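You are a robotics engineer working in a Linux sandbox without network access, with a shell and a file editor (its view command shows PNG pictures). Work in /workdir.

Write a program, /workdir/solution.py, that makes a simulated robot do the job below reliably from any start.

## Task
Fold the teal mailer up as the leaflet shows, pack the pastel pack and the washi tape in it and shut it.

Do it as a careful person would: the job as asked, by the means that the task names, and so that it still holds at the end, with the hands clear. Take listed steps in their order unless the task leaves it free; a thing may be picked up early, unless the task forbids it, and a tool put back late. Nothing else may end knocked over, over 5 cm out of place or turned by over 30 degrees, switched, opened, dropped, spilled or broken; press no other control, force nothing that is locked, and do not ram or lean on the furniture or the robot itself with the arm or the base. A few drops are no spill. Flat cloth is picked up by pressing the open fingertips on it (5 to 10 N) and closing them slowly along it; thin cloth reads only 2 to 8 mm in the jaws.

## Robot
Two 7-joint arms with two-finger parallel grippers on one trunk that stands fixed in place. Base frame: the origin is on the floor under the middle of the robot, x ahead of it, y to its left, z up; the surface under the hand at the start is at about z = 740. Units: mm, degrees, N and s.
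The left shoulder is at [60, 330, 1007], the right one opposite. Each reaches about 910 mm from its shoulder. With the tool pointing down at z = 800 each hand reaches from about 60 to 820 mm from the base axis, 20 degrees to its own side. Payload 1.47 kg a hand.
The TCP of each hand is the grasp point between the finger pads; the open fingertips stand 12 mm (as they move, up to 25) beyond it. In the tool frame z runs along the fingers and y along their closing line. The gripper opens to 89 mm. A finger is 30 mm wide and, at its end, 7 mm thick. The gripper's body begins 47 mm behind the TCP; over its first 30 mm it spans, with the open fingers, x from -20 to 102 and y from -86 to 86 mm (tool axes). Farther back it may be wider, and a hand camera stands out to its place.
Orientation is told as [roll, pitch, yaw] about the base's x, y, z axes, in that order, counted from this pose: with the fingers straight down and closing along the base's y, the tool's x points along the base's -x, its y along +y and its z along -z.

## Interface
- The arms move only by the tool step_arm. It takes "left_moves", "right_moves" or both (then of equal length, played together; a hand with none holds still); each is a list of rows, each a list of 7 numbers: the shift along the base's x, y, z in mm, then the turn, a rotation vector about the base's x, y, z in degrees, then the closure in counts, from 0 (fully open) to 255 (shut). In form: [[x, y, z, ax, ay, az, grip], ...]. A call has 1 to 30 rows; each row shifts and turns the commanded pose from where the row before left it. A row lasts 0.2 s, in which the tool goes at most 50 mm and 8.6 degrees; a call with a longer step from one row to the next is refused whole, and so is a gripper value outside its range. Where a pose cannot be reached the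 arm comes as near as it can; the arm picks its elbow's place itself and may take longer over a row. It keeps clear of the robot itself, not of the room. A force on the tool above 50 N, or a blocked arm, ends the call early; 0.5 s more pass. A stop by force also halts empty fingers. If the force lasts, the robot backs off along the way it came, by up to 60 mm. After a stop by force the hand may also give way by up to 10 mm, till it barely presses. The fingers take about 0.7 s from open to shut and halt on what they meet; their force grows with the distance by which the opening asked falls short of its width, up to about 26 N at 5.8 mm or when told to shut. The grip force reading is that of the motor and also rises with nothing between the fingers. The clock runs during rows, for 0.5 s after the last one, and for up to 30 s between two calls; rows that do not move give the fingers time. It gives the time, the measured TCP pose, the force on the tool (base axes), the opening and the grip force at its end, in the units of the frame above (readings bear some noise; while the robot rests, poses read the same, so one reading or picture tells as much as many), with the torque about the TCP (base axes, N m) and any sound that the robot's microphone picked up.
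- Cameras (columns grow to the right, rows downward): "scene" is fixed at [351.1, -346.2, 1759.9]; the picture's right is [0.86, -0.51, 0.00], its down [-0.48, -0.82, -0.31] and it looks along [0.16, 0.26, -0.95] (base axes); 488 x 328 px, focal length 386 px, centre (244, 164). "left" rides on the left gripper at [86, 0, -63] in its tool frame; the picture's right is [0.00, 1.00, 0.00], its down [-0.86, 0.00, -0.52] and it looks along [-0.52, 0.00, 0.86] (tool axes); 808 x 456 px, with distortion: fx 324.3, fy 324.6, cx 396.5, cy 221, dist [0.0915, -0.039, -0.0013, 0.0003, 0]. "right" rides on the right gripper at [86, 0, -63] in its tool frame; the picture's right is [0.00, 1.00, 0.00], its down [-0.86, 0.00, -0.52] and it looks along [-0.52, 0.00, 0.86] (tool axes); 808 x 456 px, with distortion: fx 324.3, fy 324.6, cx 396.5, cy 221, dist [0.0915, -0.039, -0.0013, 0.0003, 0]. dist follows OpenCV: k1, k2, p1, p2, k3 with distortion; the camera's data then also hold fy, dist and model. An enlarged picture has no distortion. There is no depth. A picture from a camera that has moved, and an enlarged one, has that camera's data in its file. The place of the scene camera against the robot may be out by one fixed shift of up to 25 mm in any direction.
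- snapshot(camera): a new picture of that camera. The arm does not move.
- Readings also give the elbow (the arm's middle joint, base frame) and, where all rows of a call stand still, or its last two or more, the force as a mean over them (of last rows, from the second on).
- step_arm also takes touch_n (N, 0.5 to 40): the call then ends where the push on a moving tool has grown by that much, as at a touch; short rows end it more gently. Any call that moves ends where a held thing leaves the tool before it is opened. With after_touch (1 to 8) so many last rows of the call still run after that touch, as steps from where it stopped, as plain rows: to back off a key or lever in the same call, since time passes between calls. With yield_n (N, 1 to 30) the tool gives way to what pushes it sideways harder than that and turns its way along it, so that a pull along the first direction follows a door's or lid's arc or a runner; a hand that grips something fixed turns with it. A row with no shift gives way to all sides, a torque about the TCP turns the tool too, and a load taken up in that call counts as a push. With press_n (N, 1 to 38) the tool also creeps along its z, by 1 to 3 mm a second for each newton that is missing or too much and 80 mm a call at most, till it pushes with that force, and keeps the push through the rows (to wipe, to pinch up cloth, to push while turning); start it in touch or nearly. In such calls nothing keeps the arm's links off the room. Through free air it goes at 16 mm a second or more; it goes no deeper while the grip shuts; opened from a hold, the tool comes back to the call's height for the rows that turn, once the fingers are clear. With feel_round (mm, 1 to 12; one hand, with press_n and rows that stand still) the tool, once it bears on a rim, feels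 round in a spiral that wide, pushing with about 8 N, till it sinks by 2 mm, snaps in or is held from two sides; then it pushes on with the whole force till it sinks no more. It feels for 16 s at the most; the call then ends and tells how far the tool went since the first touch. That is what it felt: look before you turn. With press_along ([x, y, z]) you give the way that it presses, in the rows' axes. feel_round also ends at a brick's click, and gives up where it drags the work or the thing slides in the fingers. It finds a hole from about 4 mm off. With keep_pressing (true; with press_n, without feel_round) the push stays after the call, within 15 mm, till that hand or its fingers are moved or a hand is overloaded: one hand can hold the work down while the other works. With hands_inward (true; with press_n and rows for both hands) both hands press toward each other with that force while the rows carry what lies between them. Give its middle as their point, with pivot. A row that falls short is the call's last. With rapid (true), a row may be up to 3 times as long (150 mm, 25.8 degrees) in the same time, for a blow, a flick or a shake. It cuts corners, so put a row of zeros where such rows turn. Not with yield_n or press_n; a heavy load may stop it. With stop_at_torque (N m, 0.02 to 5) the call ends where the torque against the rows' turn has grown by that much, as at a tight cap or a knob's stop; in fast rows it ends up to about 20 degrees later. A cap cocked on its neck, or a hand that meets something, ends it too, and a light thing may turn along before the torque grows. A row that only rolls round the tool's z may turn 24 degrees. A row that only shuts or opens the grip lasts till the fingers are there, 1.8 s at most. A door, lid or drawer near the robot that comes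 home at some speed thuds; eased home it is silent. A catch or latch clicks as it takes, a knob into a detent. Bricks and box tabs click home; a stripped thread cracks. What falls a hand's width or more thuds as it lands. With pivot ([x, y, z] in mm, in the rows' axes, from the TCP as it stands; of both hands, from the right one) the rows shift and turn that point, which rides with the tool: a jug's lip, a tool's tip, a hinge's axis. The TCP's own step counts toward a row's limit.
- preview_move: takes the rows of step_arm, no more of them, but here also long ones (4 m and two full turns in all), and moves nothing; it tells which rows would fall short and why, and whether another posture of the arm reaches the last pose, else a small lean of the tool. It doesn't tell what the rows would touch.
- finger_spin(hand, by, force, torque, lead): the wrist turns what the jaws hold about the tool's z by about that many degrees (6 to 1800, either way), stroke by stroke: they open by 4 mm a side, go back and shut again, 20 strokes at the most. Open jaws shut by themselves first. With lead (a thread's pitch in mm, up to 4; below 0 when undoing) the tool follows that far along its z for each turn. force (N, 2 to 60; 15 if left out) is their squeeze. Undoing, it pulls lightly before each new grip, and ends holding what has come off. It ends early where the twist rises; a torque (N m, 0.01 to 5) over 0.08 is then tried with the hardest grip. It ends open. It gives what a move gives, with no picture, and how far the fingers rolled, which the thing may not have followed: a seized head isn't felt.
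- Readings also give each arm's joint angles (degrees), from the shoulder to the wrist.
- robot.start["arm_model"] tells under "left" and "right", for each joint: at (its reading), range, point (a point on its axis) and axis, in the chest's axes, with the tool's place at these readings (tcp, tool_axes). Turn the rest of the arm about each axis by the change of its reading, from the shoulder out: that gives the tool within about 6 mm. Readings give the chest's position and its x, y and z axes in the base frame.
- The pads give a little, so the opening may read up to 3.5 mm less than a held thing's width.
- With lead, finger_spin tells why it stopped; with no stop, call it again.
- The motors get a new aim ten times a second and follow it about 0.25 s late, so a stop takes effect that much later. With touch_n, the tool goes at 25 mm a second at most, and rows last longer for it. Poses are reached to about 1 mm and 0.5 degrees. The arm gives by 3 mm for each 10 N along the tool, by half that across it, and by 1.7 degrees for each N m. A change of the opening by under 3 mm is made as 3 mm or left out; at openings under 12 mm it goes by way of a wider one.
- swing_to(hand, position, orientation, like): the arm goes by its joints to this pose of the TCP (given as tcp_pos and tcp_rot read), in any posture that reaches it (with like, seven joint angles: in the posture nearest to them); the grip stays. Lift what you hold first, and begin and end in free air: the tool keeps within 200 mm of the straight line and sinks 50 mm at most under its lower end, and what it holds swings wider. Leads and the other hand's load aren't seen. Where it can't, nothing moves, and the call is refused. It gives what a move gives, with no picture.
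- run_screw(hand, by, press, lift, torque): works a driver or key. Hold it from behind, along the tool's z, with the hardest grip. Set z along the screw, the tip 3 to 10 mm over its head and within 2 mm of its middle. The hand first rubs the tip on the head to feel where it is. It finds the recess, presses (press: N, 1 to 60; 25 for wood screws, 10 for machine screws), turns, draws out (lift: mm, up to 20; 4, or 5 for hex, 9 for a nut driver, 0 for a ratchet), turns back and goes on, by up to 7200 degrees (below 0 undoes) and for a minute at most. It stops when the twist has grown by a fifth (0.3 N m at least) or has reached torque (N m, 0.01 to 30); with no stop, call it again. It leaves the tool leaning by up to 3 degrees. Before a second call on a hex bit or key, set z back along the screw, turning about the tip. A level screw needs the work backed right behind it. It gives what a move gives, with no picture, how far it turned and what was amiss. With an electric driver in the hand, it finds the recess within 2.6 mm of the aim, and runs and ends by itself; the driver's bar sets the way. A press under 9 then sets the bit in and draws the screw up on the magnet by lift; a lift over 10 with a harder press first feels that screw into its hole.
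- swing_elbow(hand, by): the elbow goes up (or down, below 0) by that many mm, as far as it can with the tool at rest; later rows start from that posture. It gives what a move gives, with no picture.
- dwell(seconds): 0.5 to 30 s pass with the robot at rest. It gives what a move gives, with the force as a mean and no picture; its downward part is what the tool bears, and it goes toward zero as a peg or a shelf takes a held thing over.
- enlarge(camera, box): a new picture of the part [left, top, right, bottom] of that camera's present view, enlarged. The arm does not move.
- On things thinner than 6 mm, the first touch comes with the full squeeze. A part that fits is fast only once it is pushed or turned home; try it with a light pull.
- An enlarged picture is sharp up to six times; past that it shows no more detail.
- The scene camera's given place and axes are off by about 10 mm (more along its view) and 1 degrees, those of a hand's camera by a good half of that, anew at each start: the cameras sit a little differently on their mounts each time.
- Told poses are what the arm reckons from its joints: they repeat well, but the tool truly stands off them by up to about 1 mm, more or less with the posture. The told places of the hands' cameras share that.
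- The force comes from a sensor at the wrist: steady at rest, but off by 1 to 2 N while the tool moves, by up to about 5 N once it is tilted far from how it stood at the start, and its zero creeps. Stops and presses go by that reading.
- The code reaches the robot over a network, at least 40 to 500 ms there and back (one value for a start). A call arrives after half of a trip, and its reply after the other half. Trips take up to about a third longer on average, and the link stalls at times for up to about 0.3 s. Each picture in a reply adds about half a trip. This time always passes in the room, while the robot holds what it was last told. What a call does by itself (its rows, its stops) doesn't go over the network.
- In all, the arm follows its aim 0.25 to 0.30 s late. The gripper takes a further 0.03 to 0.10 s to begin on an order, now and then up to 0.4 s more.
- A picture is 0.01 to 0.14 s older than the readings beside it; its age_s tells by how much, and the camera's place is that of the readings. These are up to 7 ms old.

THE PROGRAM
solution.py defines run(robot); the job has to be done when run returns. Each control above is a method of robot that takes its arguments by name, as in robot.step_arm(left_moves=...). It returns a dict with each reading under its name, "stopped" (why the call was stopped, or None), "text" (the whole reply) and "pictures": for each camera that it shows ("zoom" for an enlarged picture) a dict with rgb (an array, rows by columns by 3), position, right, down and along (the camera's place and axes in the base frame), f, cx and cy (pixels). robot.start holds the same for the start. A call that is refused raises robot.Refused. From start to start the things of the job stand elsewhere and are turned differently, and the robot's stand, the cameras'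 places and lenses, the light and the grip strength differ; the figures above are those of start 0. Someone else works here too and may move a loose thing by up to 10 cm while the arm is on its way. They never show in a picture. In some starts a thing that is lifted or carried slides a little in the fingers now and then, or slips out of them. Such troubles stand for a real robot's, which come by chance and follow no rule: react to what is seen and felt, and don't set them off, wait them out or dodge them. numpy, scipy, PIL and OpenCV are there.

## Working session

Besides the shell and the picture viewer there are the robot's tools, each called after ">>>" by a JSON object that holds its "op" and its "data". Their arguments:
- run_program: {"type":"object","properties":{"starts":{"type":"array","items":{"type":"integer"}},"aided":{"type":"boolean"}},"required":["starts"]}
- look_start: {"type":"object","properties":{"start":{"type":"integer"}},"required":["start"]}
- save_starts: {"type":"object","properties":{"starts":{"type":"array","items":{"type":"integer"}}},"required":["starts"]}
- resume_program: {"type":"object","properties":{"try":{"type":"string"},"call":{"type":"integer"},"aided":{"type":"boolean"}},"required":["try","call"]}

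Start 0 reads:
time_s: 0.0
left_tcp_pos: [441.6, 138.5, 998.9]
left_tcp_rot: [0.0, 0.0, 0.1]
left_wrist_force: [0.0, 0.0, 0.0]
left_moment: [0.0, 0.0, 0.0]
left_grip_width: 88.8
left_gripper_force: 0.0
left_joint angles: [40.0, -9.5, -12.6, 121.6, -2.2, 67.7, -151.5]
left_elbow: [69.1, 337.2, 1303.9]
right_tcp_pos: [409.4, -215.6, 1033.5]
right_tcp_rot: [0.0, -0.1, 0.0]
right_wrist_force: [0.0, 0.0, 0.0]
right_moment: [0.0, 0.0, 0.0]
right_grip_width: 88.8
right_gripper_force: 0.1
right_joint angles: [78.9, -35.5, -47.2, 126.1, -25.6, 80.7, -137.9]
right_elbow: [71.1, -476.0, 1265.9]
chest position: [-0.2, -0.0, 1006.9]
chest axes: [[1.0, 0.0004, 0.0], [-0.0004, 1.0, 0.0], [0.0, 0.0, 1.0]]
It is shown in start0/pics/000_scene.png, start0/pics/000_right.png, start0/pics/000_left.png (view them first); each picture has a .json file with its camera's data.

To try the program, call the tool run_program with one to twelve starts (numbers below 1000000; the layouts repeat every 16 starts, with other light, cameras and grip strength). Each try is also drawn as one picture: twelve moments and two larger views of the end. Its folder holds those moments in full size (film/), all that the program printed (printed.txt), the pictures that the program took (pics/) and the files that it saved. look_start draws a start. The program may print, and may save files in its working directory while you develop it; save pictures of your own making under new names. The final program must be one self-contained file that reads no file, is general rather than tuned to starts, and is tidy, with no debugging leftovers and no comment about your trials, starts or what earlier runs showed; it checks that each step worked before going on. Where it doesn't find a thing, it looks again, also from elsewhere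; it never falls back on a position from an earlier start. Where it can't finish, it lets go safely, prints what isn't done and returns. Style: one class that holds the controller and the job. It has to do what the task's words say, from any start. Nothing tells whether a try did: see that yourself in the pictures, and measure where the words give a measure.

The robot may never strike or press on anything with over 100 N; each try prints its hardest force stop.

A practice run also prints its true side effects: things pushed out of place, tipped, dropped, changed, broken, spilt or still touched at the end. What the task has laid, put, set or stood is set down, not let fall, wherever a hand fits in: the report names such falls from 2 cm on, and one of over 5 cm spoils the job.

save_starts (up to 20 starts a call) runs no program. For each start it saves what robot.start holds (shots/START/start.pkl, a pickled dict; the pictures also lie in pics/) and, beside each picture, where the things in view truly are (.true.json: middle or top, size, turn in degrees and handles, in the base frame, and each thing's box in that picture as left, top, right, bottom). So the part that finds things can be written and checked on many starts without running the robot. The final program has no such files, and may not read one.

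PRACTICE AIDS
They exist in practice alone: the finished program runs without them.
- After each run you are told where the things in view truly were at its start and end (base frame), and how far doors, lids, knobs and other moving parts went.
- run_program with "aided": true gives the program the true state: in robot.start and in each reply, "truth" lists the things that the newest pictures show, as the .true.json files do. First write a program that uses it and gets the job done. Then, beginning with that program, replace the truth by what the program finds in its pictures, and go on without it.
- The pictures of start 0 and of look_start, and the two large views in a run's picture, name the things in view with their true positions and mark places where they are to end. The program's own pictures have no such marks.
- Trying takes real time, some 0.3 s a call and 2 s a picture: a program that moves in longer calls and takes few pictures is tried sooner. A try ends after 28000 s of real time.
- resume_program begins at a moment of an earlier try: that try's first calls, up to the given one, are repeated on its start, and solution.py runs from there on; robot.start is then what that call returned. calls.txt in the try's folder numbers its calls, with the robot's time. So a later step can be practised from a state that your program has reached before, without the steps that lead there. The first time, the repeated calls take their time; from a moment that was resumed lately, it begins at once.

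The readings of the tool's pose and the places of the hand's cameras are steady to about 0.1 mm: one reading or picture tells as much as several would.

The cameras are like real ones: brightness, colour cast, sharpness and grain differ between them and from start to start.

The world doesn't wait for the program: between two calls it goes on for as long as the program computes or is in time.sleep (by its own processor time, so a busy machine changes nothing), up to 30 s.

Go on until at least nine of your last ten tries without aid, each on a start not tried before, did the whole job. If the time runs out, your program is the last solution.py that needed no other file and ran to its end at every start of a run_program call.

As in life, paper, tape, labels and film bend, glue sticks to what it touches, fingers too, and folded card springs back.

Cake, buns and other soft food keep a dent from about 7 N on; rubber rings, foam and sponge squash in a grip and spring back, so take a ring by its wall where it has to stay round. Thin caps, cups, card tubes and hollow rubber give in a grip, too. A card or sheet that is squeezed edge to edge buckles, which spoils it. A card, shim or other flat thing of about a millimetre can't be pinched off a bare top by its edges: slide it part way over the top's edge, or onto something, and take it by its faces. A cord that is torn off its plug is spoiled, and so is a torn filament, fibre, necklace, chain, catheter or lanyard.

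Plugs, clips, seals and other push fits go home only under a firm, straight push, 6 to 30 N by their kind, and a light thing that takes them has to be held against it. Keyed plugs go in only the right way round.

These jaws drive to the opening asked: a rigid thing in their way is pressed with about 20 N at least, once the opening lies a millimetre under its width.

```bash
cd /workdir; ls -laR . | head -50; cat start0/pics/*.json; nproc; free -g
```

```text
.:
total 16
drwxr-xr-x  4 agent agent 4096 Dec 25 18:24 .
drwxr-xr-x 22 root  root  4096 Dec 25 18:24 ..
drwxr-xr-x  2 agent agent 4096 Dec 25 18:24 pics
drwxr-xr-x  3 agent agent 4096 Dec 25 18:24 start0

./pics:
total 8
drwxr-xr-x 2 agent agent 4096 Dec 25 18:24 .
drwxr-xr-x 4 agent agent 4096 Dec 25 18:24 ..

./start0:
total 12
drwxr-xr-x 3 agent agent 4096 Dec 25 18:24 .
drwxr-xr-x 4 agent agent 4096 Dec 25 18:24 ..
drwxr-xr-x 2 agent agent 4096 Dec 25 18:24 pics

./start0/pics:
total 1188
drwxr-xr-x 2 agent agent   4096 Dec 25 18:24 .
drwxr-xr-x 3 agent agent   4096 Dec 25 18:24 ..
-rw-r--r-- 1 agent agent    271 Jan  1  1970 000_left.json
-rw-r--r-- 1 agent agent 442255 Jan  1  1970 000_left.png
-rw-r--r-- 1 agent agent    270 Jan  1  1970 000_right.json
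-rw-r--r-- 1 agent agent 499104 Jan  1  1970 000_right.png
-rw-r--r-- 1 agent agent    196 Jan  1  1970 000_scene.json
-rw-r--r-- 1 agent agent 253840 Jan  1  1970 000_scene.png
{"position": [356.1, 139.2, 1060.7], "right": [-0.0009, 1.0, 0.0012], "down": [0.8561, 0.0002, 0.5168], "along": [0.5168, 0.0016, -0.8561], "f": 324.3, "cx": 396.5, "cy": 221.0, "fy": 324.6, "dist": [0.0915, -0.039, -0.0013, 0.0003, 0], "model": "radial", "age_s": 0.042}{"position": [323.1, -216.4, 1095.4], "right": [-0.0002, 1.0, 0.0005], "down": [0.8553, -0.0, 0.5182], "along": [0.5182, 0.0006, -0.8553], "f": 324.3, "cx": 396.5, "cy": 221.0, "fy": 324.6, "dist": [0.0915, -0.039, -0.0013, 0.0003, 0], "model": "radial", "age_s": 0.037}{"position": [351.1, -346.2, 1759.9], "right": [0.8609, -0.5087, 0.0], "down": [-0.4843, -0.8196, -0.3061], "along": [0.1557, 0.2635, -0.952], "f": 386.4, "cx": 244.0, "cy": 164.0, "age_s": 0.034}2
               total        used        free      shared  buff/cache   available
Mem:               3           0           3           0           0           3
Swap:              0           0           0
```

View /workdir/start0/pics/000_scene.png

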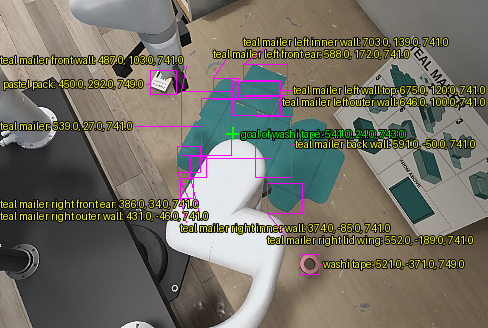

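View /workdir/start0/pics/000_right.png

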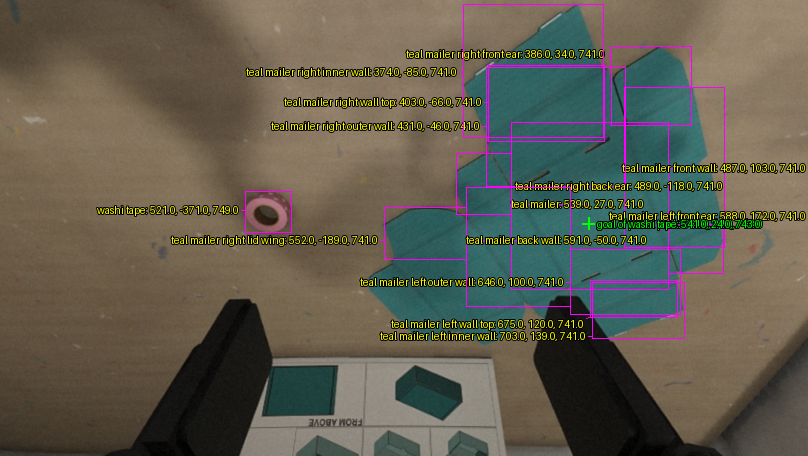

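View /workdir/start0/pics/000_left.png

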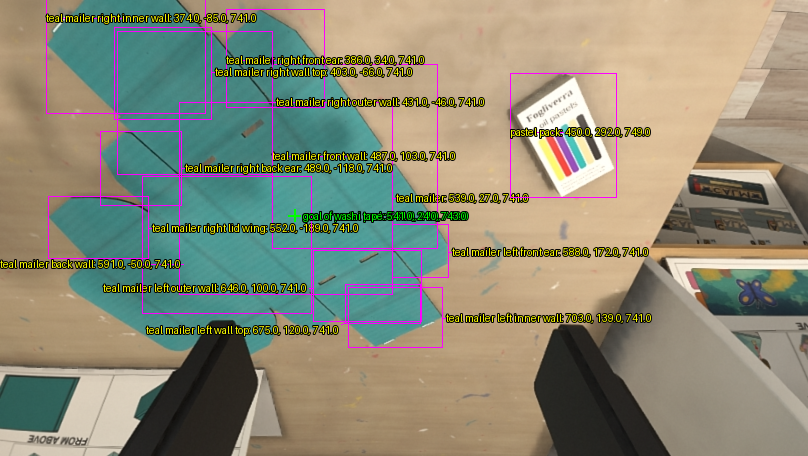

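>>> {"op": "save_starts", "data": {"starts": [0,1,2,3,4,5,6,7,8,9,10,11,12,13,14,15]}}

```text
shots/0: start.pkl, pics/000_scene.true.json, pics/000_right.true.json, pics/000_left.true.json
shots/1: start.pkl, pics/000_scene.true.json, pics/000_right.true.json, pics/000_left.true.json
shots/2: start.pkl, pics/000_scene.true.json, pics/000_right.true.json, pics/000_left.true.json
shots/3: start.pkl, pics/000_scene.true.json, pics/000_right.true.json, pics/000_left.true.json
shots/4: start.pkl, pics/000_scene.true.json, pics/000_right.true.json, pics/000_left.true.json
shots/5: start.pkl, pics/000_scene.true.json, pics/000_right.true.json, pics/000_left.true.json
shots/6: start.pkl, pics/000_scene.true.json, pics/000_right.true.json, pics/000_left.true.json
shots/7: start.pkl, pics/000_scene.true.json, pics/000_right.true.json, pics/000_left.true.json
shots/8: start.pkl, pics/000_scene.true.json, pics/000_right.true.json, pics/000_left.true.json
shots/9: start.pkl, pics/000_scene.true.json, pics/000_right.true.json, pics/000_left.true.json
shots/10: start.pkl, pics/000_scene.true.json, pics/000_right.true.json, pics/000_left.true.json
shots/11: start.pkl, pics/000_scene.true.json, pics/000_right.true.json, pics/000_left.true.json
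shots/12: start.pkl, pics/000_scene.true.json, pics/000_right.true.json, pics/000_left.true.json
shots/13: start.pkl, pics/000_scene.true.json, pics/000_right.true.json, pics/000_left.true.json
shots/14: start.pkl, pics/000_scene.true.json, pics/000_right.true.json, pics/000_left.true.json
shots/15: start.pkl, pics/000_scene.true.json, pics/000_right.true.json, pics/000_left.true.json
```

>>> {"op": "look_start", "data": {"start": 1}}

```text
time_s: 0.0
left_tcp_pos: [369.5, 129.4, 1083.8]
left_tcp_rot: [0.0, 0.0, 0.1]
left_wrist_force: [0.0, 0.0, 0.0]
left_moment: [0.0, 0.0, 0.0]
left_grip_width: 88.7
left_gripper_force: 0.0
left_joint angles: [61.0, -23.3, -22.3, 118.7, -8.7, 83.1, -138.6]
left_elbow: [42.9, 401.9, 1295.0]
right_tcp_pos: [425.3, -183.1, 1050.1]
right_tcp_rot: [0.0, -0.1, 0.0]
right_wrist_force: [0.0, 0.0, 0.0]
right_moment: [0.0, 0.0, 0.0]
right_grip_width: 88.7
right_gripper_force: 0.0
right_joint angles: [83.0, -28.3, -49.0, 119.5, -21.3, 80.6, -138.8]
right_elbow: [86.0, -443.0, 1280.9]
chest position: [-0.0, -0.2, 1007.1]
chest axes: [[1.0, 0.0004, 0.0], [-0.0004, 1.0, 0.0], [0.0, 0.0, 1.0]]
pictures: runs/002_start1/pics/000_scene.png, runs/002_start1/pics/000_right.png, runs/002_start1/pics/000_left.png
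```

```bash
cd /workdir; ls shots/0 shots/0/pics; cat shots/0/pics/000_scene.true.json; echo; python3 -c "
import pickle
d=pickle.load(open('shots/0/start.pkl','rb'))
for k,v in d.items():
    if k=='pictures':
        for c,p in v.items(): print(c,{a:(b.shape if hasattr(b,'shape') else b) for a,b in p.items()})
    else: print(k,v)
"
```

```text
shots/0:
pics
start.pkl

shots/0/pics:
000_left.json
000_left.png
000_left.true.json
000_right.json
000_right.png
000_right.true.json
000_scene.json
000_scene.png
000_scene.true.json
{"time_s": 0.0, "things": [{"name": "teal mailer", "centre": [539.0, 27.0, 741.0], "size": [196.0, 123.0, 3.0], "yaw": -146.0, "tilt": 0, "foot_top_z": [740.0, 743.0], "box": [201, 98, 271, 158]}, {"name": "pastel pack", "centre": [450.0, 292.0, 749.0], "size": [50.0, 100.0, 18.0], "yaw": 127.0, "tilt": 0, "foot_top_z": [740.0, 758.0], "box": [150, 70, 176, 94]}, {"name": "teal mailer inside", "top": [541.0, 24.0, 743.0], "size": [152.0, 96.0], "yaw": -146.0}, {"name": "washi tape", "centre": [521.0, -371.0, 749.0], "size": [47.0, 47.0, 18.0], "yaw": -74.0, "tilt": 0, "foot_top_z": [740.0, 758.0], "box": [299, 254, 319, 274]}, {"name": "teal mailer front wall", "centre": [487.0, 103.0, 741.0], "moves": "turns", "axis": [0.83, 0.56, 0.0], "pivot": [504.0, 78.0, 741.0], "now": 0.0, "shut_open": [90.0, 0.0], "box": [181, 91, 231, 155]}, {"name": "teal mailer right front ear", "centre": [386.0, 34.0, 741.0], "handles": [[370.0, 18.0, 741.0]], "moves": "turns", "axis": [-0.56, 0.83, 0.0], "pivot": [408.0, 51.0, 741.0], "now": -0.0, "shut_open": [90.0, 0.0], "box": [177, 146, 200, 172]}, {"name": "teal mailer left front ear", "centre": [588.0, 172.0, 741.0], "handles": [[609.0, 181.0, 741.0]], "moves": "turns", "axis": [0.56, -0.83, 0.0], "pivot": [564.0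, 158.0, 741.0], "now": -0.0, "shut_open": [90.0, 0.0], "box": [213, 78, 238, 99]}, {"name": "teal mailer right outer wall", "centre": [431.0, -46.0, 741.0], "moves": "turns", "axis": [-0.56, 0.83, 0.0], "pivot": [458.0, -29.0, 741.0], "now": 0.0, "shut_open": [90.0, 0.0], "box": [190, 156, 206, 177]}, {"name": "teal mailer right back ear", "centre": [489.0, -118.0, 741.0], "handles": [[469.0, -127.0, 741.0]], "moves": "turns", "axis": [-0.56, 0.83, 0.0], "pivot": [513.0, -104.0, 741.0], "now": 0.0, "shut_open": [90.0, 0.0]}, {"name": "teal mailer right inner wall", "centre": [374.0, -85.0, 741.0], "handles": [[355.0, -98.0, 741.0]], "moves": "turns", "axis": [-0.56, 0.83, 0.0], "pivot": [400.0, -68.0, 741.0], "now": 0.0, "shut_open": [90.0, 0.0], "box": [180, 178, 193, 198]}, {"name": "teal mailer right lid wing", "centre": [552.0, -189.0, 741.0], "handles": [[541.0, -212.0, 741.0]], "moves": "turns", "axis": [-0.56, 0.83, 0.0], "pivot": [570.0, -173.0, 741.0], "now": 0.0, "shut_open": [90.0, 0.0], "box": [267, 183, 302, 213]}, {"name": "teal mailer right wall top", "centre": [403.0, -66.0, 741.0], "moves": "turns", "axis": [-0.56, 0.83, 0.0], "pivot": [406.0, -64.0, 741.0], "now": 0.0, "shut_open": [90.0, 0.0]}, {"name": "teal mailer left outer wall", "centre": [646.0, 100.0, 741.0], "moves": "turns", "axis": [0.56, -0.83, 0.0], "pivot": [620.0, 82.0, 741.0], "now": 0.0, "shut_open": [90.0, 0.0], "box": [232, 81, 280, 115]}, {"name": "teal mailer left wall top", "centre": [675.0, 120.0, 741.0], "moves": "turns", "axis": [0.56, -0.83, 0.0], "pivot": [672.0, 118.0, 741.0], "now": 0.0, "shut_open": [90.0, 0.0], "box": [243, 80, 279, 96]}, {"name": "teal mailer back wall", "centre": [591.0, -50.0, 741.0], "moves": "turns", "axis": [-0.83, -0.56, 0.0], "pivot": [573.0, -24.0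, 741.0], "now": -0.0, "shut_open": [90.0, 0.0], "box": [255, 116, 291, 177]}, {"name": "teal mailer left inner wall", "centre": [703.0, 139.0, 741.0], "handles": [[723.0, 152.0, 741.0]], "moves": "turns", "axis": [0.56, -0.83, 0.0], "pivot": [678.0, 122.0, 741.0], "now": 0.0, "shut_open": [90.0, 0.0], "box": [243, 64, 287, 95]}]}
stopped None
text time_s: 0.0
left_tcp_pos: [441.6, 138.5, 998.9]
left_tcp_rot: [0.0, 0.0, 0.1]
left_wrist_force: [0.0, 0.0, 0.0]
left_moment: [0.0, 0.0, 0.0]
left_grip_width: 88.8
left_gripper_force: 0.0
left_joint angles: [40.0, -9.5, -12.6, 121.6, -2.2, 67.7, -151.5]
left_elbow: [69.1, 337.2, 1303.9]
right_tcp_pos: [409.4, -215.6, 1033.5]
right_tcp_rot: [0.0, -0.1, 0.0]
right_wrist_force: [0.0, 0.0, 0.0]
right_moment: [0.0, 0.0, 0.0]
right_grip_width: 88.8
right_gripper_force: 0.1
right_joint angles: [78.9, -35.5, -47.2, 126.1, -25.6, 80.7, -137.9]
right_elbow: [71.1, -476.0, 1265.9]
chest position: [-0.2, -0.0, 1006.9]
chest axes: [[1.0, 0.0004, 0.0], [-0.0004, 1.0, 0.0], [0.0, 0.0, 1.0]]
time_s 0.0
left_tcp_pos [441.6, 138.5, 998.9]
left_tcp_rot [0.0, 0.0, 0.1]
left_wrist_force [0.0, 0.0, 0.0]
left_moment [0.0, 0.0, 0.0]
left_grip_width 88.8
left_gripper_force 0.0
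left_joint angles [40.0, -9.5, -12.6, 121.6, -2.2, 67.7, -151.5]
left_elbow [69.1, 337.2, 1303.9]
right_tcp_pos [409.4, -215.6, 1033.5]
right_tcp_rot [0.0, -0.1, 0.0]
right_wrist_force [0.0, 0.0, 0.0]
right_moment [0.0, 0.0, 0.0]
right_grip_width 88.8
right_gripper_force 0.1
right_joint angles [78.9, -35.5, -47.2, 126.1, -25.6, 80.7, -137.9]
right_elbow [71.1, -476.0, 1265.9]
chest position [-0.2, -0.0, 1006.9]
chest axes [[1.0, 0.0004, 0.0], [-0.0004, 1.0, 0.0], [0.0, 0.0, 1.0]]
scene {'position': (3,), 'right': (3,), 'down': (3,), 'along': (3,), 'f': 386.4, 'cx': 244.0, 'cy': 164.0, 'age_s': 0.034, 'rgb': (328, 488, 3)}
right {'position': (3,), 'right': (3,), 'down': (3,), 'along': (3,), 'f': 324.3, 'cx': 396.5, 'cy': 221.0, 'fy': 324.6, 'dist': (5,), 'model': 'radial', 'age_s': 0.037, 'rgb': (456, 808, 3)}
left {'position': (3,), 'right': (3,), 'down': (3,), 'along': (3,), 'f': 324.3, 'cx': 396.5, 'cy': 221.0, 'fy': 324.6, 'dist': (5,), 'model': 'radial', 'age_s': 0.042, 'rgb': (456, 808, 3)}
arm_model {'left': {'at': [40.04, -9.46, -12.55, 121.59, -2.21, 67.68, -151.47], 'range': [[-175.0, 175.0], [-116.0, 118.0], [-175.0, 175.0], [-3.0, 181.0], [-175.0, 175.0], [-95.0, 178.0], [-175.0, 175.0]], 'point': [[60.0, 330.0, 0.0], [60.0, 330.0, 0.0], [23.1, 361.0, 289.0], [69.2, 337.2, 297.4], [374.9, 174.6, 238.9], [374.9, 174.6, 238.9], [441.7, 138.4, 141.8]], 'axis': [[0.0, 0.0, -1.0], [0.6433, 0.7656, 0.0], [0.1258, -0.1057, -0.9864], [0.4638, 0.8852, -0.0357], [-0.8129, 0.4412, 0.3801], [0.4771, 0.8789, 0.0], [0.0003, -0.0002, 1.0]], 'slides': [False, False, False, False, False, False, False], 'tcp': [441.6, 138.4, -8.0], 'tool_axes': [[-1.0, -0.0006, 0.0003], [-0.0005, 1.0, 0.0002], [-0.0003, 0.0002, -1.0]]}, 'right': {'at': [78.94, -35.47, -47.17, 126.08, -25.61, 80.72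, -137.94], 'range': [[-175.0, 175.0], [-116.0, 118.0], [-175.0, 175.0], [-3.0, 181.0], [-175.0, 175.0], [-95.0, 178.0], [-175.0, 175.0]], 'point': [[60.0, -330.0, 0.0], [60.0, -330.0, 0.0], [27.4, -496.9, 238.6], [70.8, -475.7, 259.3], [352.6, -266.7, 273.3], [352.6, -266.7, 273.3], [409.1, -215.8, 176.3]], 'axis': [[0.0, 0.0, 1.0], [-0.9814, 0.1918, 0.0], [-0.1113, -0.5695, 0.8144], [-0.5527, 0.7166, 0.4255], [0.7331, 0.6609, -0.1607], [-0.6698, 0.7426, -0.0013], [0.0013, -0.0006, -1.0]], 'slides': [False, False, False, False, False, False, False], 'tcp': [409.3, -215.9, 26.5], 'tool_axes': [[-1.0, 0.0003, -0.0013], [0.0003, 1.0, -0.0006], [0.0013, -0.0006, -1.0]]}}
```

```bash
cd /workdir; python3 -c "
from PIL import Image
W=Image.new('RGB',(488*4,328*4))
for i in range(16):
    W.paste(Image.open(f'shots/{i}/pics/000_scene.png'),((i%4)*488,(i//4)*328))
W.save('pics/all_scene.png')
"; python3 -c "import cv2,scipy,numpy,sys;print(cv2.__version__,scipy.__version__,numpy.__version__,sys.version)"; pip list 2>/dev/null
```

```text
4.12.0 1.16.1 2.3.5 3.13.15 (main, Aug  5 2026, 12:25:43) [GCC 15.3.0]
```

View /workdir/pics/all_scene.png

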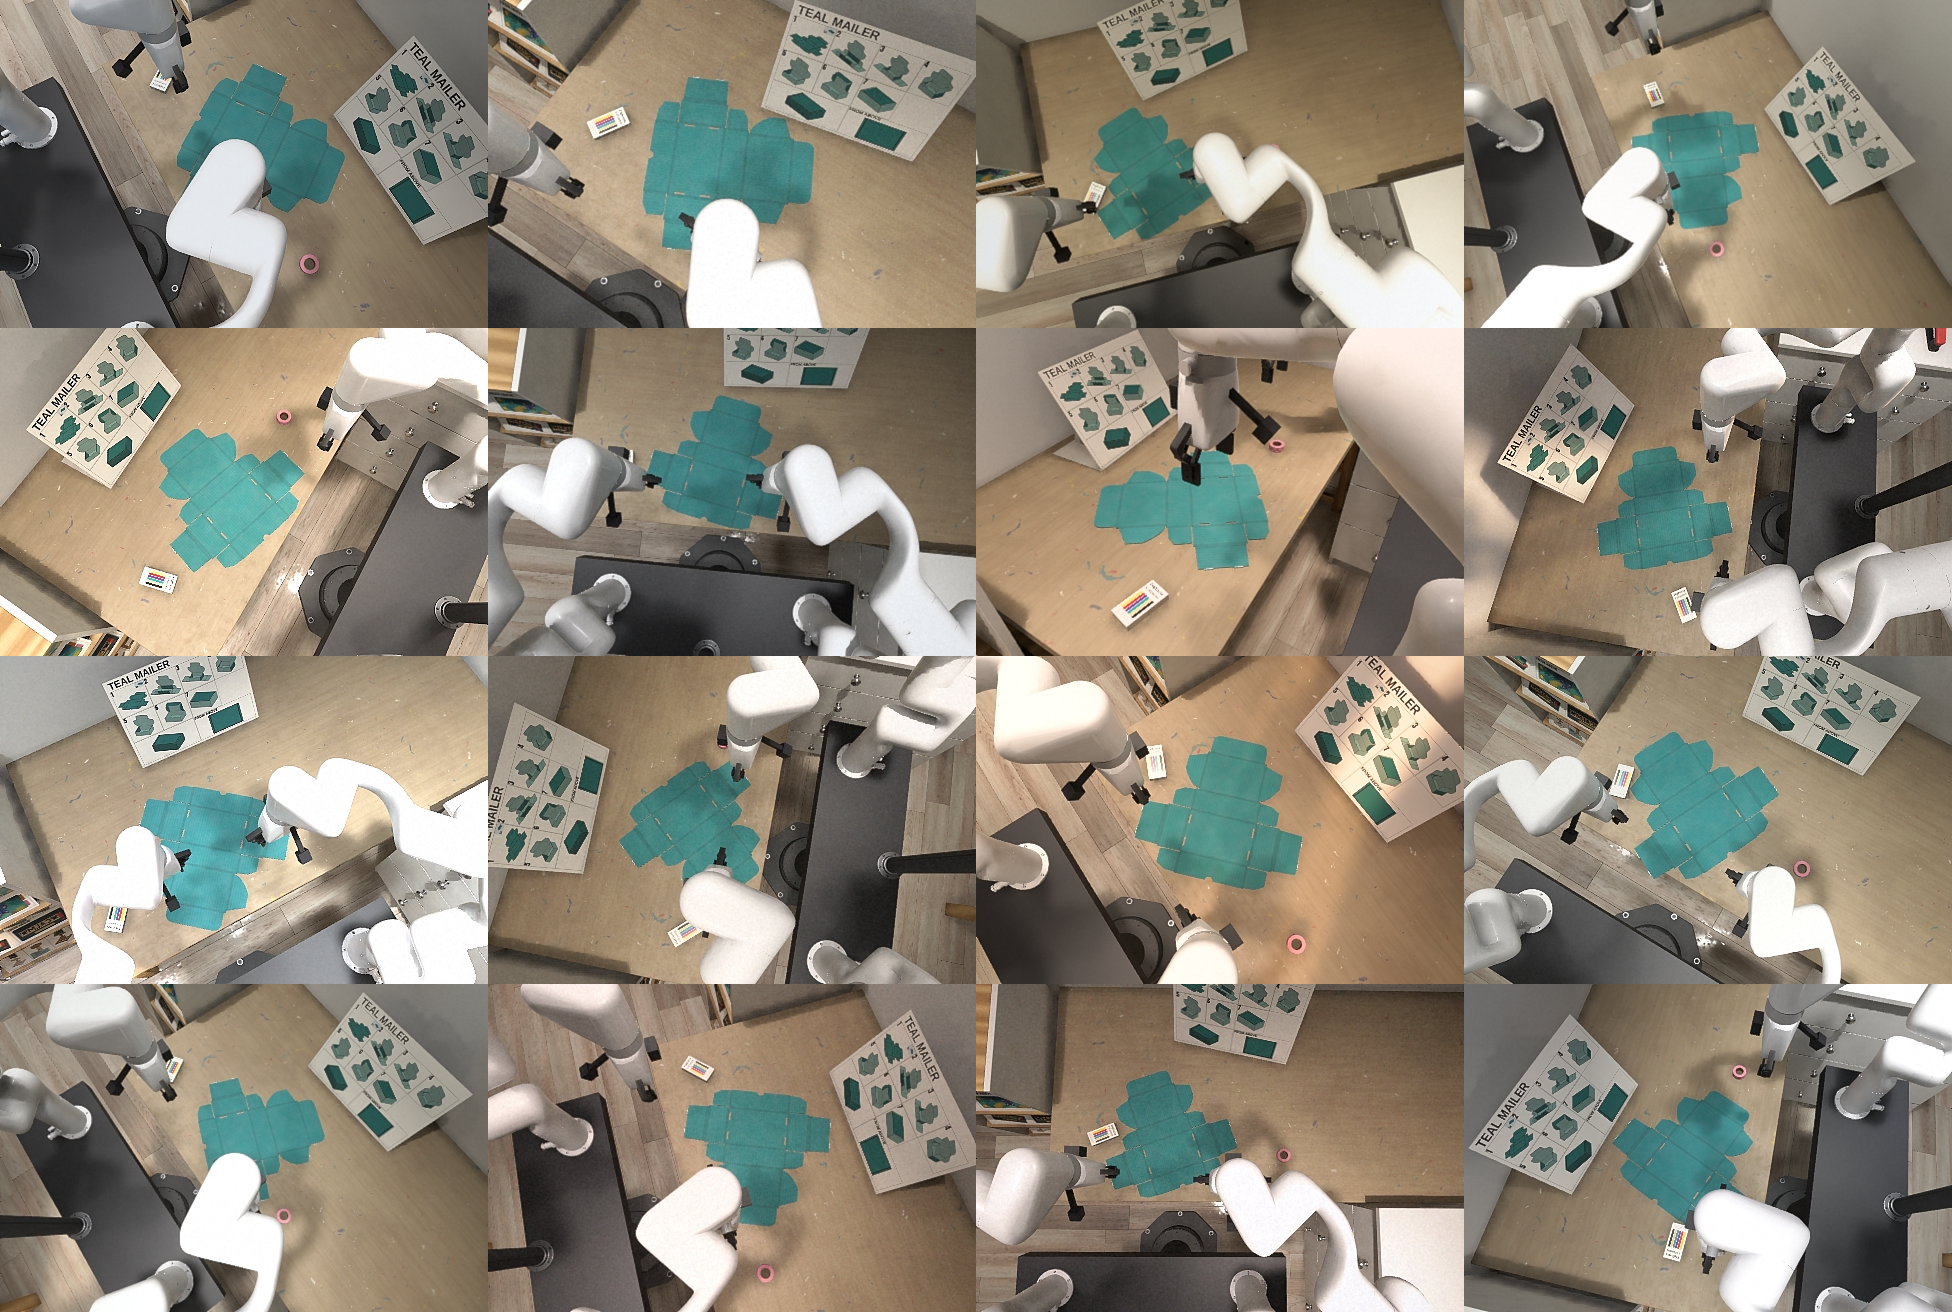

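```bash
cd /workdir; cat > tab.py <<'E'
import json,glob,numpy as np,pickle
for i in range(16):
    T={}
    for f in glob.glob(f'shots/{i}/pics/*.true.json'):
        for t in json.load(open(f))['things']: T[t['name']]=t
    m=T['teal mailer']
    d=pickle.load(open(f'shots/{i}/start.pkl','rb'))
    print(i,m['centre'],m['size'],m['yaw'],m['foot_top_z'],'| in',T.get('teal mailer inside',{}).get('size'),'| P',[T.get('pastel pack',{}).get(k) for k in('centre','size','yaw')],'| W',[T.get('washi tape',{}).get(k) for k in('centre','size')], d['chest position'])
    print('    ',[k for k in T if not k.startswith('teal mailer') and k not in('pastel pack','washi tape')])
    if i in (1,4,10):
        c=np.array(m['centre']);a=np.radians(m['yaw']);R=np.array([[np.cos(a),np.sin(a),0],[-np.sin(a),np.cos(a),0],[0,0,1]])
        for k,t in sorted(T.items()):
            if 'pivot' in t:
                print('      ',k,np.round(R@(t['centre']-c)),'piv',np.round(R@(t['pivot']-c)),'ax',np.round(R@t['axis'],1),[np.round(R@(h-c)) for h in t.get('handles',[])],t['shut_open'],t['now'])
            elif 'top' in t: print('      ',k,np.round(R@(t['top']-c)),t)
E
python3 tab.py
```

```text
0 [539.0, 27.0, 741.0] [196.0, 123.0, 3.0] -146.0 [740.0, 743.0] | in [152.0, 96.0] | P [[450.0, 292.0, 749.0], [50.0, 100.0, 18.0], 127.0] | W [[521.0, -371.0, 749.0], [47.0, 47.0, 18.0]] [-0.2, -0.0, 1006.9]
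     []
1 [590.0, 5.0, 741.0] [196.0, 123.0, 3.0] -155.0 [740.0, 743.0] | in [152.0, 96.0] | P [[549.0, 251.0, 749.0], [50.0, 100.0, 18.0], -122.0] | W [[471.0, -342.0, 749.0], [47.0, 47.0, 18.0]] [-0.0, -0.2, 1007.1]
     []
       teal mailer back wall [-0. 94.  0.] piv [ 0. 62.  0.] ax [1. 0. 0.] [] [90.0, 0.0] -0.0
       teal mailer front wall [  1. -92.   0.] piv [  0. -61.   0.] ax [-1. -0.  0.] [] [90.0, 0.0] 0.0
       teal mailer inside [-0.  4.  2.] {'name': 'teal mailer inside', 'top': [592.0, 1.0, 743.0], 'size': [152.0, 96.0], 'yaw': -155.0}
       teal mailer left front ear [-121.  -92.    0.] piv [-95. -94.   0.] ax [-0.  1.  0.] [array([-144.,  -88.,    0.])] [90.0, 0.0] -0.0
       teal mailer lid [ -1. 185.   0.] piv [ -0. 125.   0.] ax [1. 0. 0.] [] [90.0, 0.0] 0.0
       teal mailer right back ear [123.  93.   0.] piv [95. 95.  0.] ax [ 0. -1.  0.] [array([144.,  88.,   0.])] [90.0, 0.0] 0.0
       teal mailer right front ear [123. -91.   0.] piv [ 96. -93.   0.] ax [ 0. -1.  0.] [array([145., -86.,   0.])] [90.0, 0.0] -0.0
       teal mailer right inner wall [199.   1.   0.] piv [168.   1.   0.] ax [ 0. -1.  0.] [array([222.,   1.,   0.])] [90.0, 0.0] 0.0
       teal mailer right lid wing [110. 186.   0.] piv [ 87. 184.   0.] ax [ 0. -1.  0.] [array([132., 199.,   0.])] [90.0, 0.0] 0.0
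       teal mailer right outer wall [131.   1.   0.] piv [98.  0.  0.] ax [ 0. -1.  0.] [] [90.0, 0.0] 0.0
       teal mailer right wall top [165.   1.   0.] piv [161.   1.   0.] ax [ 0. -1.  0.] [] [90.0, 0.0] 0.0
       teal mailer tuck flap [ -1. 273.   0.] piv [ -1. 244.   0.] ax [1. 0. 0.] [array([ -1., 293.,   0.])] [90.0, 0.0] -0.0
2 [463.0, 90.0, 742.0] [196.0, 123.0, 3.0] -70.0 [740.0, 743.0] | in [152.0, 96.0] | P [[485.0, 320.0, 749.0], [50.0, 100.0, 18.0], -125.0] | W [[494.0, -316.0, 749.0], [47.0, 47.0, 18.0]] [-0.1, -0.0, 1007.1]
     []
3 [610.0, 40.0, 741.0] [196.0, 123.0, 3.0] 162.0 [740.0, 743.0] | in [152.0, 96.0] | P [[549.0, 288.0, 749.0], [50.0, 100.0, 18.0], -2.0] | W [[521.0, -327.0, 749.0], [47.0, 47.0, 18.0]] [-0.1, -0.2, 1007.1]
     []
4 [570.0, 53.0, 741.0] [196.0, 123.0, 3.0] -106.0 [740.0, 743.0] | in [152.0, 96.0] | P [[655.0, 358.0, 749.0], [50.0, 100.0, 18.0], 105.0] | W [[606.0, -286.0, 749.0], [47.0, 47.0, 18.0]] [-0.1, -0.1, 1007.0]
     []
       teal mailer back wall [ 0. 94.  0.] piv [ 0. 61.  0.] ax [ 1. -0.  0.] [] [90.0, 0.0] -0.0
       teal mailer front wall [ -0. -93.   0.] piv [ -0. -61.   0.] ax [-1.  0.  0.] [] [90.0, 0.0] 0.0
       teal mailer inside [-0.  4.  2.] {'name': 'teal mailer inside', 'top': [574.0, 52.0, 743.0], 'size': [152.0, 96.0], 'yaw': -106.0}
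       teal mailer right back ear [123.  91.   0.] piv [96. 94.  0.] ax [-0. -1.  0.] [array([145.,  87.,   0.])] [90.0, 0.0] 0.0
       teal mailer right front ear [122. -92.   0.] piv [ 94. -94.   0.] ax [-0. -1.  0.] [array([144., -88.,   0.])] [90.0, 0.0] -0.0
       teal mailer right inner wall [199.  -1.   0.] piv [169.  -1.   0.] ax [-0. -1.  0.] [array([223.,  -1.,   0.])] [90.0, 0.0] 0.0
       teal mailer right lid wing [111. 185.   0.] piv [ 88. 182.   0.] ax [-0. -1.  0.] [array([134., 198.,   0.])] [90.0, 0.0] 0.0
       teal mailer right outer wall [130.  -0.   0.] piv [99.  0.  0.] ax [-0. -1.  0.] [] [90.0, 0.0] 0.0
       teal mailer right wall top [165.  -1.   0.] piv [161.  -1.   0.] ax [-0. -1.  0.] [] [90.0, 0.0] 0.0
5 [448.0, 31.0, 741.0] [196.0, 123.0, 3.0] -101.0 [740.0, 743.0] | in [152.0, 96.0] | P [[506.0, 360.0, 749.0], [50.0, 100.0, 18.0], -175.0] | W [[466.0, -290.0, 749.0], [47.0, 47.0, 18.0]] [0.2, -0.2, 1006.8]
     []
6 [578.0, 28.0, 741.0] [196.0, 123.0, 3.0] -54.0 [740.0, 743.0] | in [152.0, 96.0] | P [[531.0, 381.0, 749.0], [50.0, 100.0, 18.0], 167.0] | W [[543.0, -285.0, 749.0], [47.0, 47.0, 18.0]] [0.1, -0.0, 1006.9]
     []
7 [596.0, 191.0, 741.0] [196.0, 123.0, 3.0] -161.0 [740.0, 743.0] | in [152.0, 96.0] | P [[484.0, 427.0, 749.0], [50.0, 100.0, 18.0], -148.0] | W [[479.0, -213.0, 749.0], [47.0, 47.0, 18.0]] [0.1, 0.1, 1006.8]
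     []
8 [581.0, -122.0, 741.0] [196.0, 123.0, 3.0] 50.0 [740.0, 743.0] | in [152.0, 96.0] | P [[481.0, 243.0, 749.0], [50.0, 100.0, 18.0], 53.0] | W [[487.0, -418.0, 749.0], [47.0, 47.0, 18.0]] [-0.0, -0.0, 1007.1]
     []
9 [586.0, -42.0, 741.0] [196.0, 123.0, 3.0] 48.0 [740.0, 743.0] | in [152.0, 96.0] | P [[504.0, 323.0, 749.0], [50.0, 100.0, 18.0], -48.0] | W [[511.0, -305.0, 749.0], [47.0, 47.0, 18.0]] [-0.2, -0.1, 1007.1]
     []
10 [541.0, 97.0, 741.0] [196.0, 123.0, 3.0] -48.0 [740.0, 743.0] | in [152.0, 96.0] | P [[514.0, 382.0, 749.0], [50.0, 100.0, 18.0], -24.0] | W [[545.0, -253.0, 749.0], [47.0, 47.0, 18.0]] [0.2, 0.0, 1006.9]
     []
       teal mailer back wall [-1. 93.  0.] piv [-0. 61.  0.] ax [1. 0. 0.] [] [90.0, 0.0] -0.0
       teal mailer front wall [ -0. -93.   0.] piv [ -0. -62.   0.] ax [-1. -0.  0.] [] [90.0, 0.0] 0.0
       teal mailer inside [-0.  4.  2.] {'name': 'teal mailer inside', 'top': [544.0, 100.0, 743.0], 'size': [152.0, 96.0], 'yaw': -48.0}
       teal mailer left back ear [-122.   91.    0.] piv [-95.  93.   0.] ax [-0.  1.  0.] [array([-145.,   87.,    0.])] [90.0, 0.0] 0.0
       teal mailer left front ear [-123.  -91.    0.] piv [-96. -94.   0.] ax [-0.  1.  0.] [array([-144.,  -88.,    0.])] [90.0, 0.0] -0.0
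       teal mailer left inner wall [-200.   -1.    0.] piv [-169.   -0.    0.] ax [-0.  1.  0.] [array([-222.,   -0.,    0.])] [90.0, 0.0] 0.0
       teal mailer left lid wing [-111.  185.    0.] piv [-87. 182.   0.] ax [-0.  1.  0.] [array([-134.,  198.,    0.])] [90.0, 0.0] 0.0
       teal mailer left outer wall [-130.    0.    0.] piv [-98.  -0.   0.] ax [-0.  1.  0.] [] [90.0, 0.0] 0.0
       teal mailer left wall top [-165.   -1.    0.] piv [-161.    0.    0.] ax [-0.  1.  0.] [] [90.0, 0.0] 0.0
       teal mailer lid [ -0. 185.   0.] piv [ -1. 125.   0.] ax [1. 0. 0.] [] [90.0, 0.0] 0.0
       teal mailer right front ear [122. -91.   0.] piv [ 95. -93.   0.] ax [ 0. -1.  0.] [array([144., -88.,   0.])] [90.0, 0.0] -0.0
       teal mailer right outer wall [130.   0.   0.] piv [98.  0.  0.] ax [ 0. -1.  0.] [] [90.0, 0.0] 0.0
       teal mailer right wall top [164.   0.   0.] piv [161.  -0.   0.] ax [ 0. -1.  0.] [] [90.0, 0.0] 0.0
11 [552.0, 21.0, 741.0] [196.0, 123.0, 3.0] -25.0 [740.0, 743.0] | in [152.0, 96.0] | P [[525.0, 309.0, 749.0], [50.0, 100.0, 18.0], 105.0] | W [[569.0, -293.0, 749.0], [47.0, 47.0, 18.0]] [-0.1, 0.1, 1007.1]
     []
12 [499.0, -70.0, 741.0] [196.0, 123.0, 3.0] -113.0 [740.0, 743.0] | in [152.0, 96.0] | P [[458.0, 292.0, 749.0], [50.0, 100.0, 18.0], 122.0] | W [[463.0, -376.0, 749.0], [47.0, 47.0, 18.0]] [-0.2, 0.1, 1006.8]
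     []
13 [629.0, 188.0, 741.0] [196.0, 123.0, 3.0] 157.0 [740.0, 743.0] | in [152.0, 96.0] | P [[502.0, 441.0, 749.0], [50.0, 100.0, 18.0], 43.0] | W [[518.0, -233.0, 749.0], [47.0, 47.0, 18.0]] [-0.1, -0.0, 1007.1]
     []
14 [522.0, -58.0, 741.0] [196.0, 123.0, 3.0] -70.0 [740.0, 743.0] | in [152.0, 96.0] | P [[588.0, 185.0, 749.0], [50.0, 100.0, 18.0], -158.0] | W [[518.0, -456.0, 749.0], [47.0, 47.0, 18.0]] [-0.2, -0.2, 1007.0]
     []
15 [588.0, 35.0, 741.0] [196.0, 123.0, 3.0] 157.0 [740.0, 743.0] | in [152.0, 96.0] | P [[541.0, 246.0, 749.0], [50.0, 100.0, 18.0], -2.0] | W [[465.0, -354.0, 749.0], [47.0, 47.0, 18.0]] [-0.1, 0.3, 1007.1]
     []
```

```bash
cd /workdir; cat > solution.py <<'E'
import numpy as np, pickle
def run(robot):
    print(robot.start.keys())
    for t in robot.start.get('truth',[]): print(t)
    r=robot.enlarge(camera='scene',box=[260,0,488,170])
    r=robot.enlarge(camera='scene',box=[270,0,380,80])
    r=robot.enlarge(camera='scene',box=[370,20,488,110])
    r=robot.enlarge(camera='scene',box=[270,45,390,135])
    r=robot.enlarge(camera='scene',box=[150,60,340,260])
    # right hand: look at leaflet
    r=robot.step_arm(right_moves=[[20,-5,0,0,-4,0,0]]*8)
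    print(r['text']); print(r.keys())
    r=robot.snapshot(camera='right')
    print(r['text']); print(r.keys())
    r=robot.enlarge(camera='right',box=[200,100,600,400])
    r=robot.step_arm(left_moves=[[20,-10,0,0,0,0,0]]*6)
    r=robot.snapshot(camera='left')
    r=robot.step_arm(left_moves=[[0,0,0,0,0,0,255]]*6)
    print(r['text'])
    r=robot.snapshot(camera='left')
E
```

```text
(no output)
```

>>> {"op": "run_program", "data": {"starts": [1], "aided": true}}

```text
start 1: the program ran to its end; ended at 13 s after 12 calls; force stops 0; side effects: none; picture: runs/003_start1/film.png
truly, at the start (base frame, mm): teal mailer middle [590.0, 5.0, 741.0], turned -155.0 degrees; pastel pack middle [549.0, 251.0, 749.0], turned -122.0 degrees; teal mailer inside top [592.0, 1.0, 743.0], turned -155.0 degrees; washi tape middle [471.0, -342.0, 749.0], turned -107.0 degrees; teal mailer right inner wall middle [410.0, -80.0, 741.0], turned to 0.0 degrees (shut 90.0, open 0.0); teal mailer right back ear middle [518.0, -131.0, 741.0], turned to 0.0 degrees (shut 90.0, open 0.0); teal mailer right wall top middle [441.0, -66.0, 741.0], turned to 0.0 degrees (shut 90.0, open 0.0); teal mailer right outer wall middle [472.0, -51.0, 741.0], turned to 0.0 degrees (shut 90.0, open 0.0); teal mailer right lid wing middle [569.0, -210.0, 741.0], turned to 0.0 degrees (shut 90.0, open 0.0); teal mailer right front ear middle [440.0, 35.0, 741.0], turned to -0.0 degrees (shut 90.0, open 0.0); teal mailer back wall middle [630.0, -80.0, 741.0], turned to -0.0 degrees (shut 90.0, open 0.0); teal mailer front wall middle [550.0, 88.0, 741.0], turned to 0.0 degrees (shut 90.0, open 0.0); teal mailer lid middle [669.0, -162.0, 741.0], turned to 0.0 degrees (shut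 90.0, open 0.0); teal mailer tuck flap middle [706.0, -242.0, 741.0], turned to -0.0 degrees (shut 90.0, open 0.0); teal mailer left front ear middle [661.0, 140.0, 741.0], turned to -0.0 degrees (shut 90.0, open 0.0)
truly, at the end (base frame, mm): teal mailer middle [590.0, 5.0, 741.0], turned -155.0 degrees; pastel pack middle [549.0, 251.0, 749.0], turned -122.0 degrees; teal mailer inside top [592.0, 1.0, 743.0], turned -155.0 degrees; washi tape middle [471.0, -342.0, 749.0], turned -107.0 degrees; teal mailer right lid wing middle [569.0, -210.0, 741.0], turned to 0.0 degrees (shut 90.0, open 0.0); teal mailer lid middle [669.0, -162.0, 741.0], turned to 0.0 degrees (shut 90.0, open 0.0); teal mailer right back ear middle [518.0, -131.0, 741.0], turned to 0.0 degrees (shut 90.0, open 0.0); teal mailer tuck flap middle [706.0, -242.0, 741.0], turned to -0.0 degrees (shut 90.0, open 0.0); teal mailer back wall middle [630.0, -80.0, 741.0], turned to -0.0 degrees (shut 90.0, open 0.0); teal mailer right front ear middle [440.0, 35.0, 741.0], turned to -0.0 degrees (shut 90.0, open 0.0); teal mailer front wall middle [550.0, 88.0, 741.0], turned to 0.0 degrees (shut 90.0, open 0.0); teal mailer right outer wall middle [472.0, -51.0, 741.0], turned to 0.0 degrees (shut 90.0, open 0.0); teal mailer right wall top middle [441.0, -66.0, 741.0], turned to 0.0 degrees (shut 90.0, open 0.0); teal mailer left lid wing middle [769.0, -116.0, 741.0], turned to 0.0 degrees (shut 90.0, open 0.0); teal mailer right inner wall middle [410.0, -80.0, 741.0], turned to 0.0 degrees (shut 90.0, open 0.0); teal mailer left front ear middle [661.0, 140.0, 741.0], turned to -0.0 degrees (shut 90.0, open 0.0)
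truly, parts that move: teal mailer right inner wall turns from 90 (shut) to 0 (open) degrees: 0 at the start, 0 to 0 on the way, 0 at the end; teal mailer right back ear turns from 90 (shut) to 0 (open) degrees: 0 at the start, 0 to 0 on the way, 0 at the end; teal mailer right wall top turns from 90 (shut) to 0 (open) degrees: 0 at the start, 0 to 0 on the way, 0 at the end; teal mailer right outer wall turns from 90 (shut) to 0 (open) degrees: 0 at the start, 0 to 0 on the way, 0 at the end; teal mailer right lid wing turns from 90 (shut) to 0 (open) degrees: 0 at the start, 0 to 0 on the way, 0 at the end; teal mailer right front ear turns from 90 (shut) to 0 (open) degrees: -0 at the start, -0 to -0 on the way, -0 at the end; teal mailer back wall turns from 90 (shut) to 0 (open) degrees: -0 at the start, -0 to -0 on the way, -0 at the end; teal mailer front wall turns from 90 (shut) to 0 (open) degrees: 0 at the start, 0 to 0 on the way, 0 at the end
 'centre': [706.0, -242.0, 741.0], 'handles': [[715.0, -260.0, 741.0]], 'moves': 'turns', 'axis': [-0.9, -0.43, 0.0], 'pivot': [694.0, -216.0, 741.0], 'now': -0.0, 'shut_open': [90.0, 0.0]}
{'name': 'teal mailer left front ear', 'centre': [661.0, 140.0, 741.0], 'handles': [[683.0, 146.0, 741.0]], 'moves': 'turns', 'axis': [0.43, -0.9, 0.0], 'pivot': [636.0, 130.0, 741.0], 'now': -0.0, 'shut_open': [90.0, 0.0]}
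time_s: 5.4
left_tcp_pos: [369.5, 129.4, 1083.8]
left_tcp_rot: [0.0, 0.0, 0.0]
left_wrist_force: [0.0, -0.1, 0.0]
left_moment: [0.01, 0.01, 0.0]
left_grip_width: 88.7
left_gripper_force: 0.1
left_joint angles: [61.0, -23.3, -22.3, 118.7, -8.7, 83.1, -138.5]
left_elbow: [42.9, 401.9, 1295.0]
right_tcp_pos: [584.9, -223.7, 1049.6]
right_tcp_rot: [-0.2, -31.8, -0.1]
right_wrist_force: [0.2, 0.1, -0.5]
right_moment: [0.02, 0.03, -0.06]
right_grip_width: 88.7
right_gripper_force: 0.1
right_joint angles: [79.4, -20.2, -60.1, 123.7, -41.3, 41.6, -138.2]
right_elbow: [91.1, -414.0, 1290.9]
right joints allow a turn about the tool's z of: [330.0, -50.0]
chest position: [-0.0, -0.2, 1007.1]
chest axes: [[1.0, 0.0, 0.0], [0.0, 1.0, 0.0], [0.0, 0.0, 1.0]]
dict_keys(['stopped', 'text', 'time_s', 'left_tcp_pos', 'left_tcp_rot', 'left_wrist_force', 'left_moment', 'left_grip_width', 'left_gripper_force', 'left_joint angles', 'left_elbow', 'right_tcp_pos', 'right_tcp_rot', 'right_wrist_force', 'right_moment', 'right_grip_width', 'right_gripper_force', 'right_joint angles', 'right_elbow', "right joints allow a turn about the tool's z of", 'chest position', 'chest axes', 'truth', 'pictures'])
taken
dict_keys(['stopped', 'text', 'taken', 'truth', 'pictures'])
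time_s: 11.9
left_tcp_pos: [489.6, 69.1, 1083.4]
left_tcp_rot: [0.0, 0.0, 0.1]
left_wrist_force: [0.1, -0.2, 0.2]
left_mean force: [0.11, -0.14, 0.12]
left_moment: [0.03, 0.02, 0.0]
left_grip_width: 0.0
left_gripper_force: 17.3
left_joint angles: [58.4, 5.5, -28.9, 92.1, 2.7, 83.1, -150.7]
left_elbow: [119.9, 281.0, 1294.0]
right_tcp_pos: [584.5, -223.4, 1050.3]
right_tcp_rot: [-0.1, -31.9, -0.1]
right_wrist_force: [-0.3, 0.3, -0.1]
right_mean force: [-0.18, 0.22, -0.21]
right_moment: [0.01, 0.0, -0.08]
right_grip_width: 88.7
right_gripper_force: 0.0
right_joint angles: [79.3, -20.3, -60.0, 123.7, -41.4, 41.5, -138.1]
right_elbow: [90.1, -413.9, 1291.0]
left joints allow a turn about the tool's z of: [20.0, -330.0]
chest position: [-0.0, -0.2, 1007.1]
chest axes: [[1.0, 0.0, 0.0], [0.0, 1.0, 0.0], [0.0, 0.0, 1.0]]
```

```bash
cd /workdir; ls -R runs/003_start1; cat runs/003_start1/calls.txt; cat runs/003_start1/pics/*zoom*.json | head -c 900
```

```text
runs/003_start1:
calls.txt
film
film.png
pics
printed.txt
solution.py

runs/003_start1/film:
00_0s.png
01_0s.png
02_5s.png
03_5s.png
04_5s.png
05_5s.png
06_12s.png
07_12s.png
08_12s.png
09_12s.png
10_13s.png
11_13s.png

runs/003_start1/pics:
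000_left.json
000_left.png
000_right.json
000_right.png
000_scene.json
000_scene.png
001_zoom.json
001_zoom.png
002_zoom.json
002_zoom.png
003_zoom.json
003_zoom.png
004_zoom.json
004_zoom.png
005_zoom.json
005_zoom.png
008_right.json
008_right.png
009_zoom.json
009_zoom.png
011_left.json
011_left.png
014_left.json
014_left.png
1 0.2 s enlarge
2 0.8 s enlarge
3 1.4 s enlarge
4 2.0 s enlarge
5 2.6 s enlarge
6 5.4 s step_arm
7 5.7 s snapshot
8 6.3 s enlarge
9 8.7 s step_arm
10 9.1 s snapshot
11 11.9 s step_arm
12 12.4 s snapshot
{"position": [377.0, -217.5, 1795.4], "right": [0.5347, -0.845, 0.0], "down": [-0.8175, -0.5172, -0.2535], "along": [0.2142, 0.1355, -0.9673], "f": 806.9, "cx": 17.2, "cy": 316.4, "age_s": 0.099}{"position": [377.0, -217.5, 1795.4], "right": [0.5347, -0.845, 0.0], "down": [-0.8175, -0.5172, -0.2535], "along": [0.2142, 0.1355, -0.9673], "f": 1714.6, "cx": -88.1, "cy": 672.4, "age_s": 0.111}{"position": [377.0, -217.5, 1795.4], "right": [0.5347, -0.845, 0.0], "down": [-0.8175, -0.5172, -0.2535], "along": [0.2142, 0.1355, -0.9673], "f": 1524.1, "cx": -401.2, "cy": 524.8, "age_s": 0.099}{"position": [377.0, -217.5, 1795.4], "right": [0.5347, -0.845, 0.0], "down": [-0.8175, -0.5172, -0.2535], "along": [0.2142, 0.1355, -0.9673], "f": 1524.1, "cx": -69.4, "cy": 433.7, "age_s": 0.111}{"position": [377.0, -217.5, 1795.4], "right": [0.5347, -0.845, 0.0], "down": [-0.8175, -0.5172, -0.2535], "along
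```

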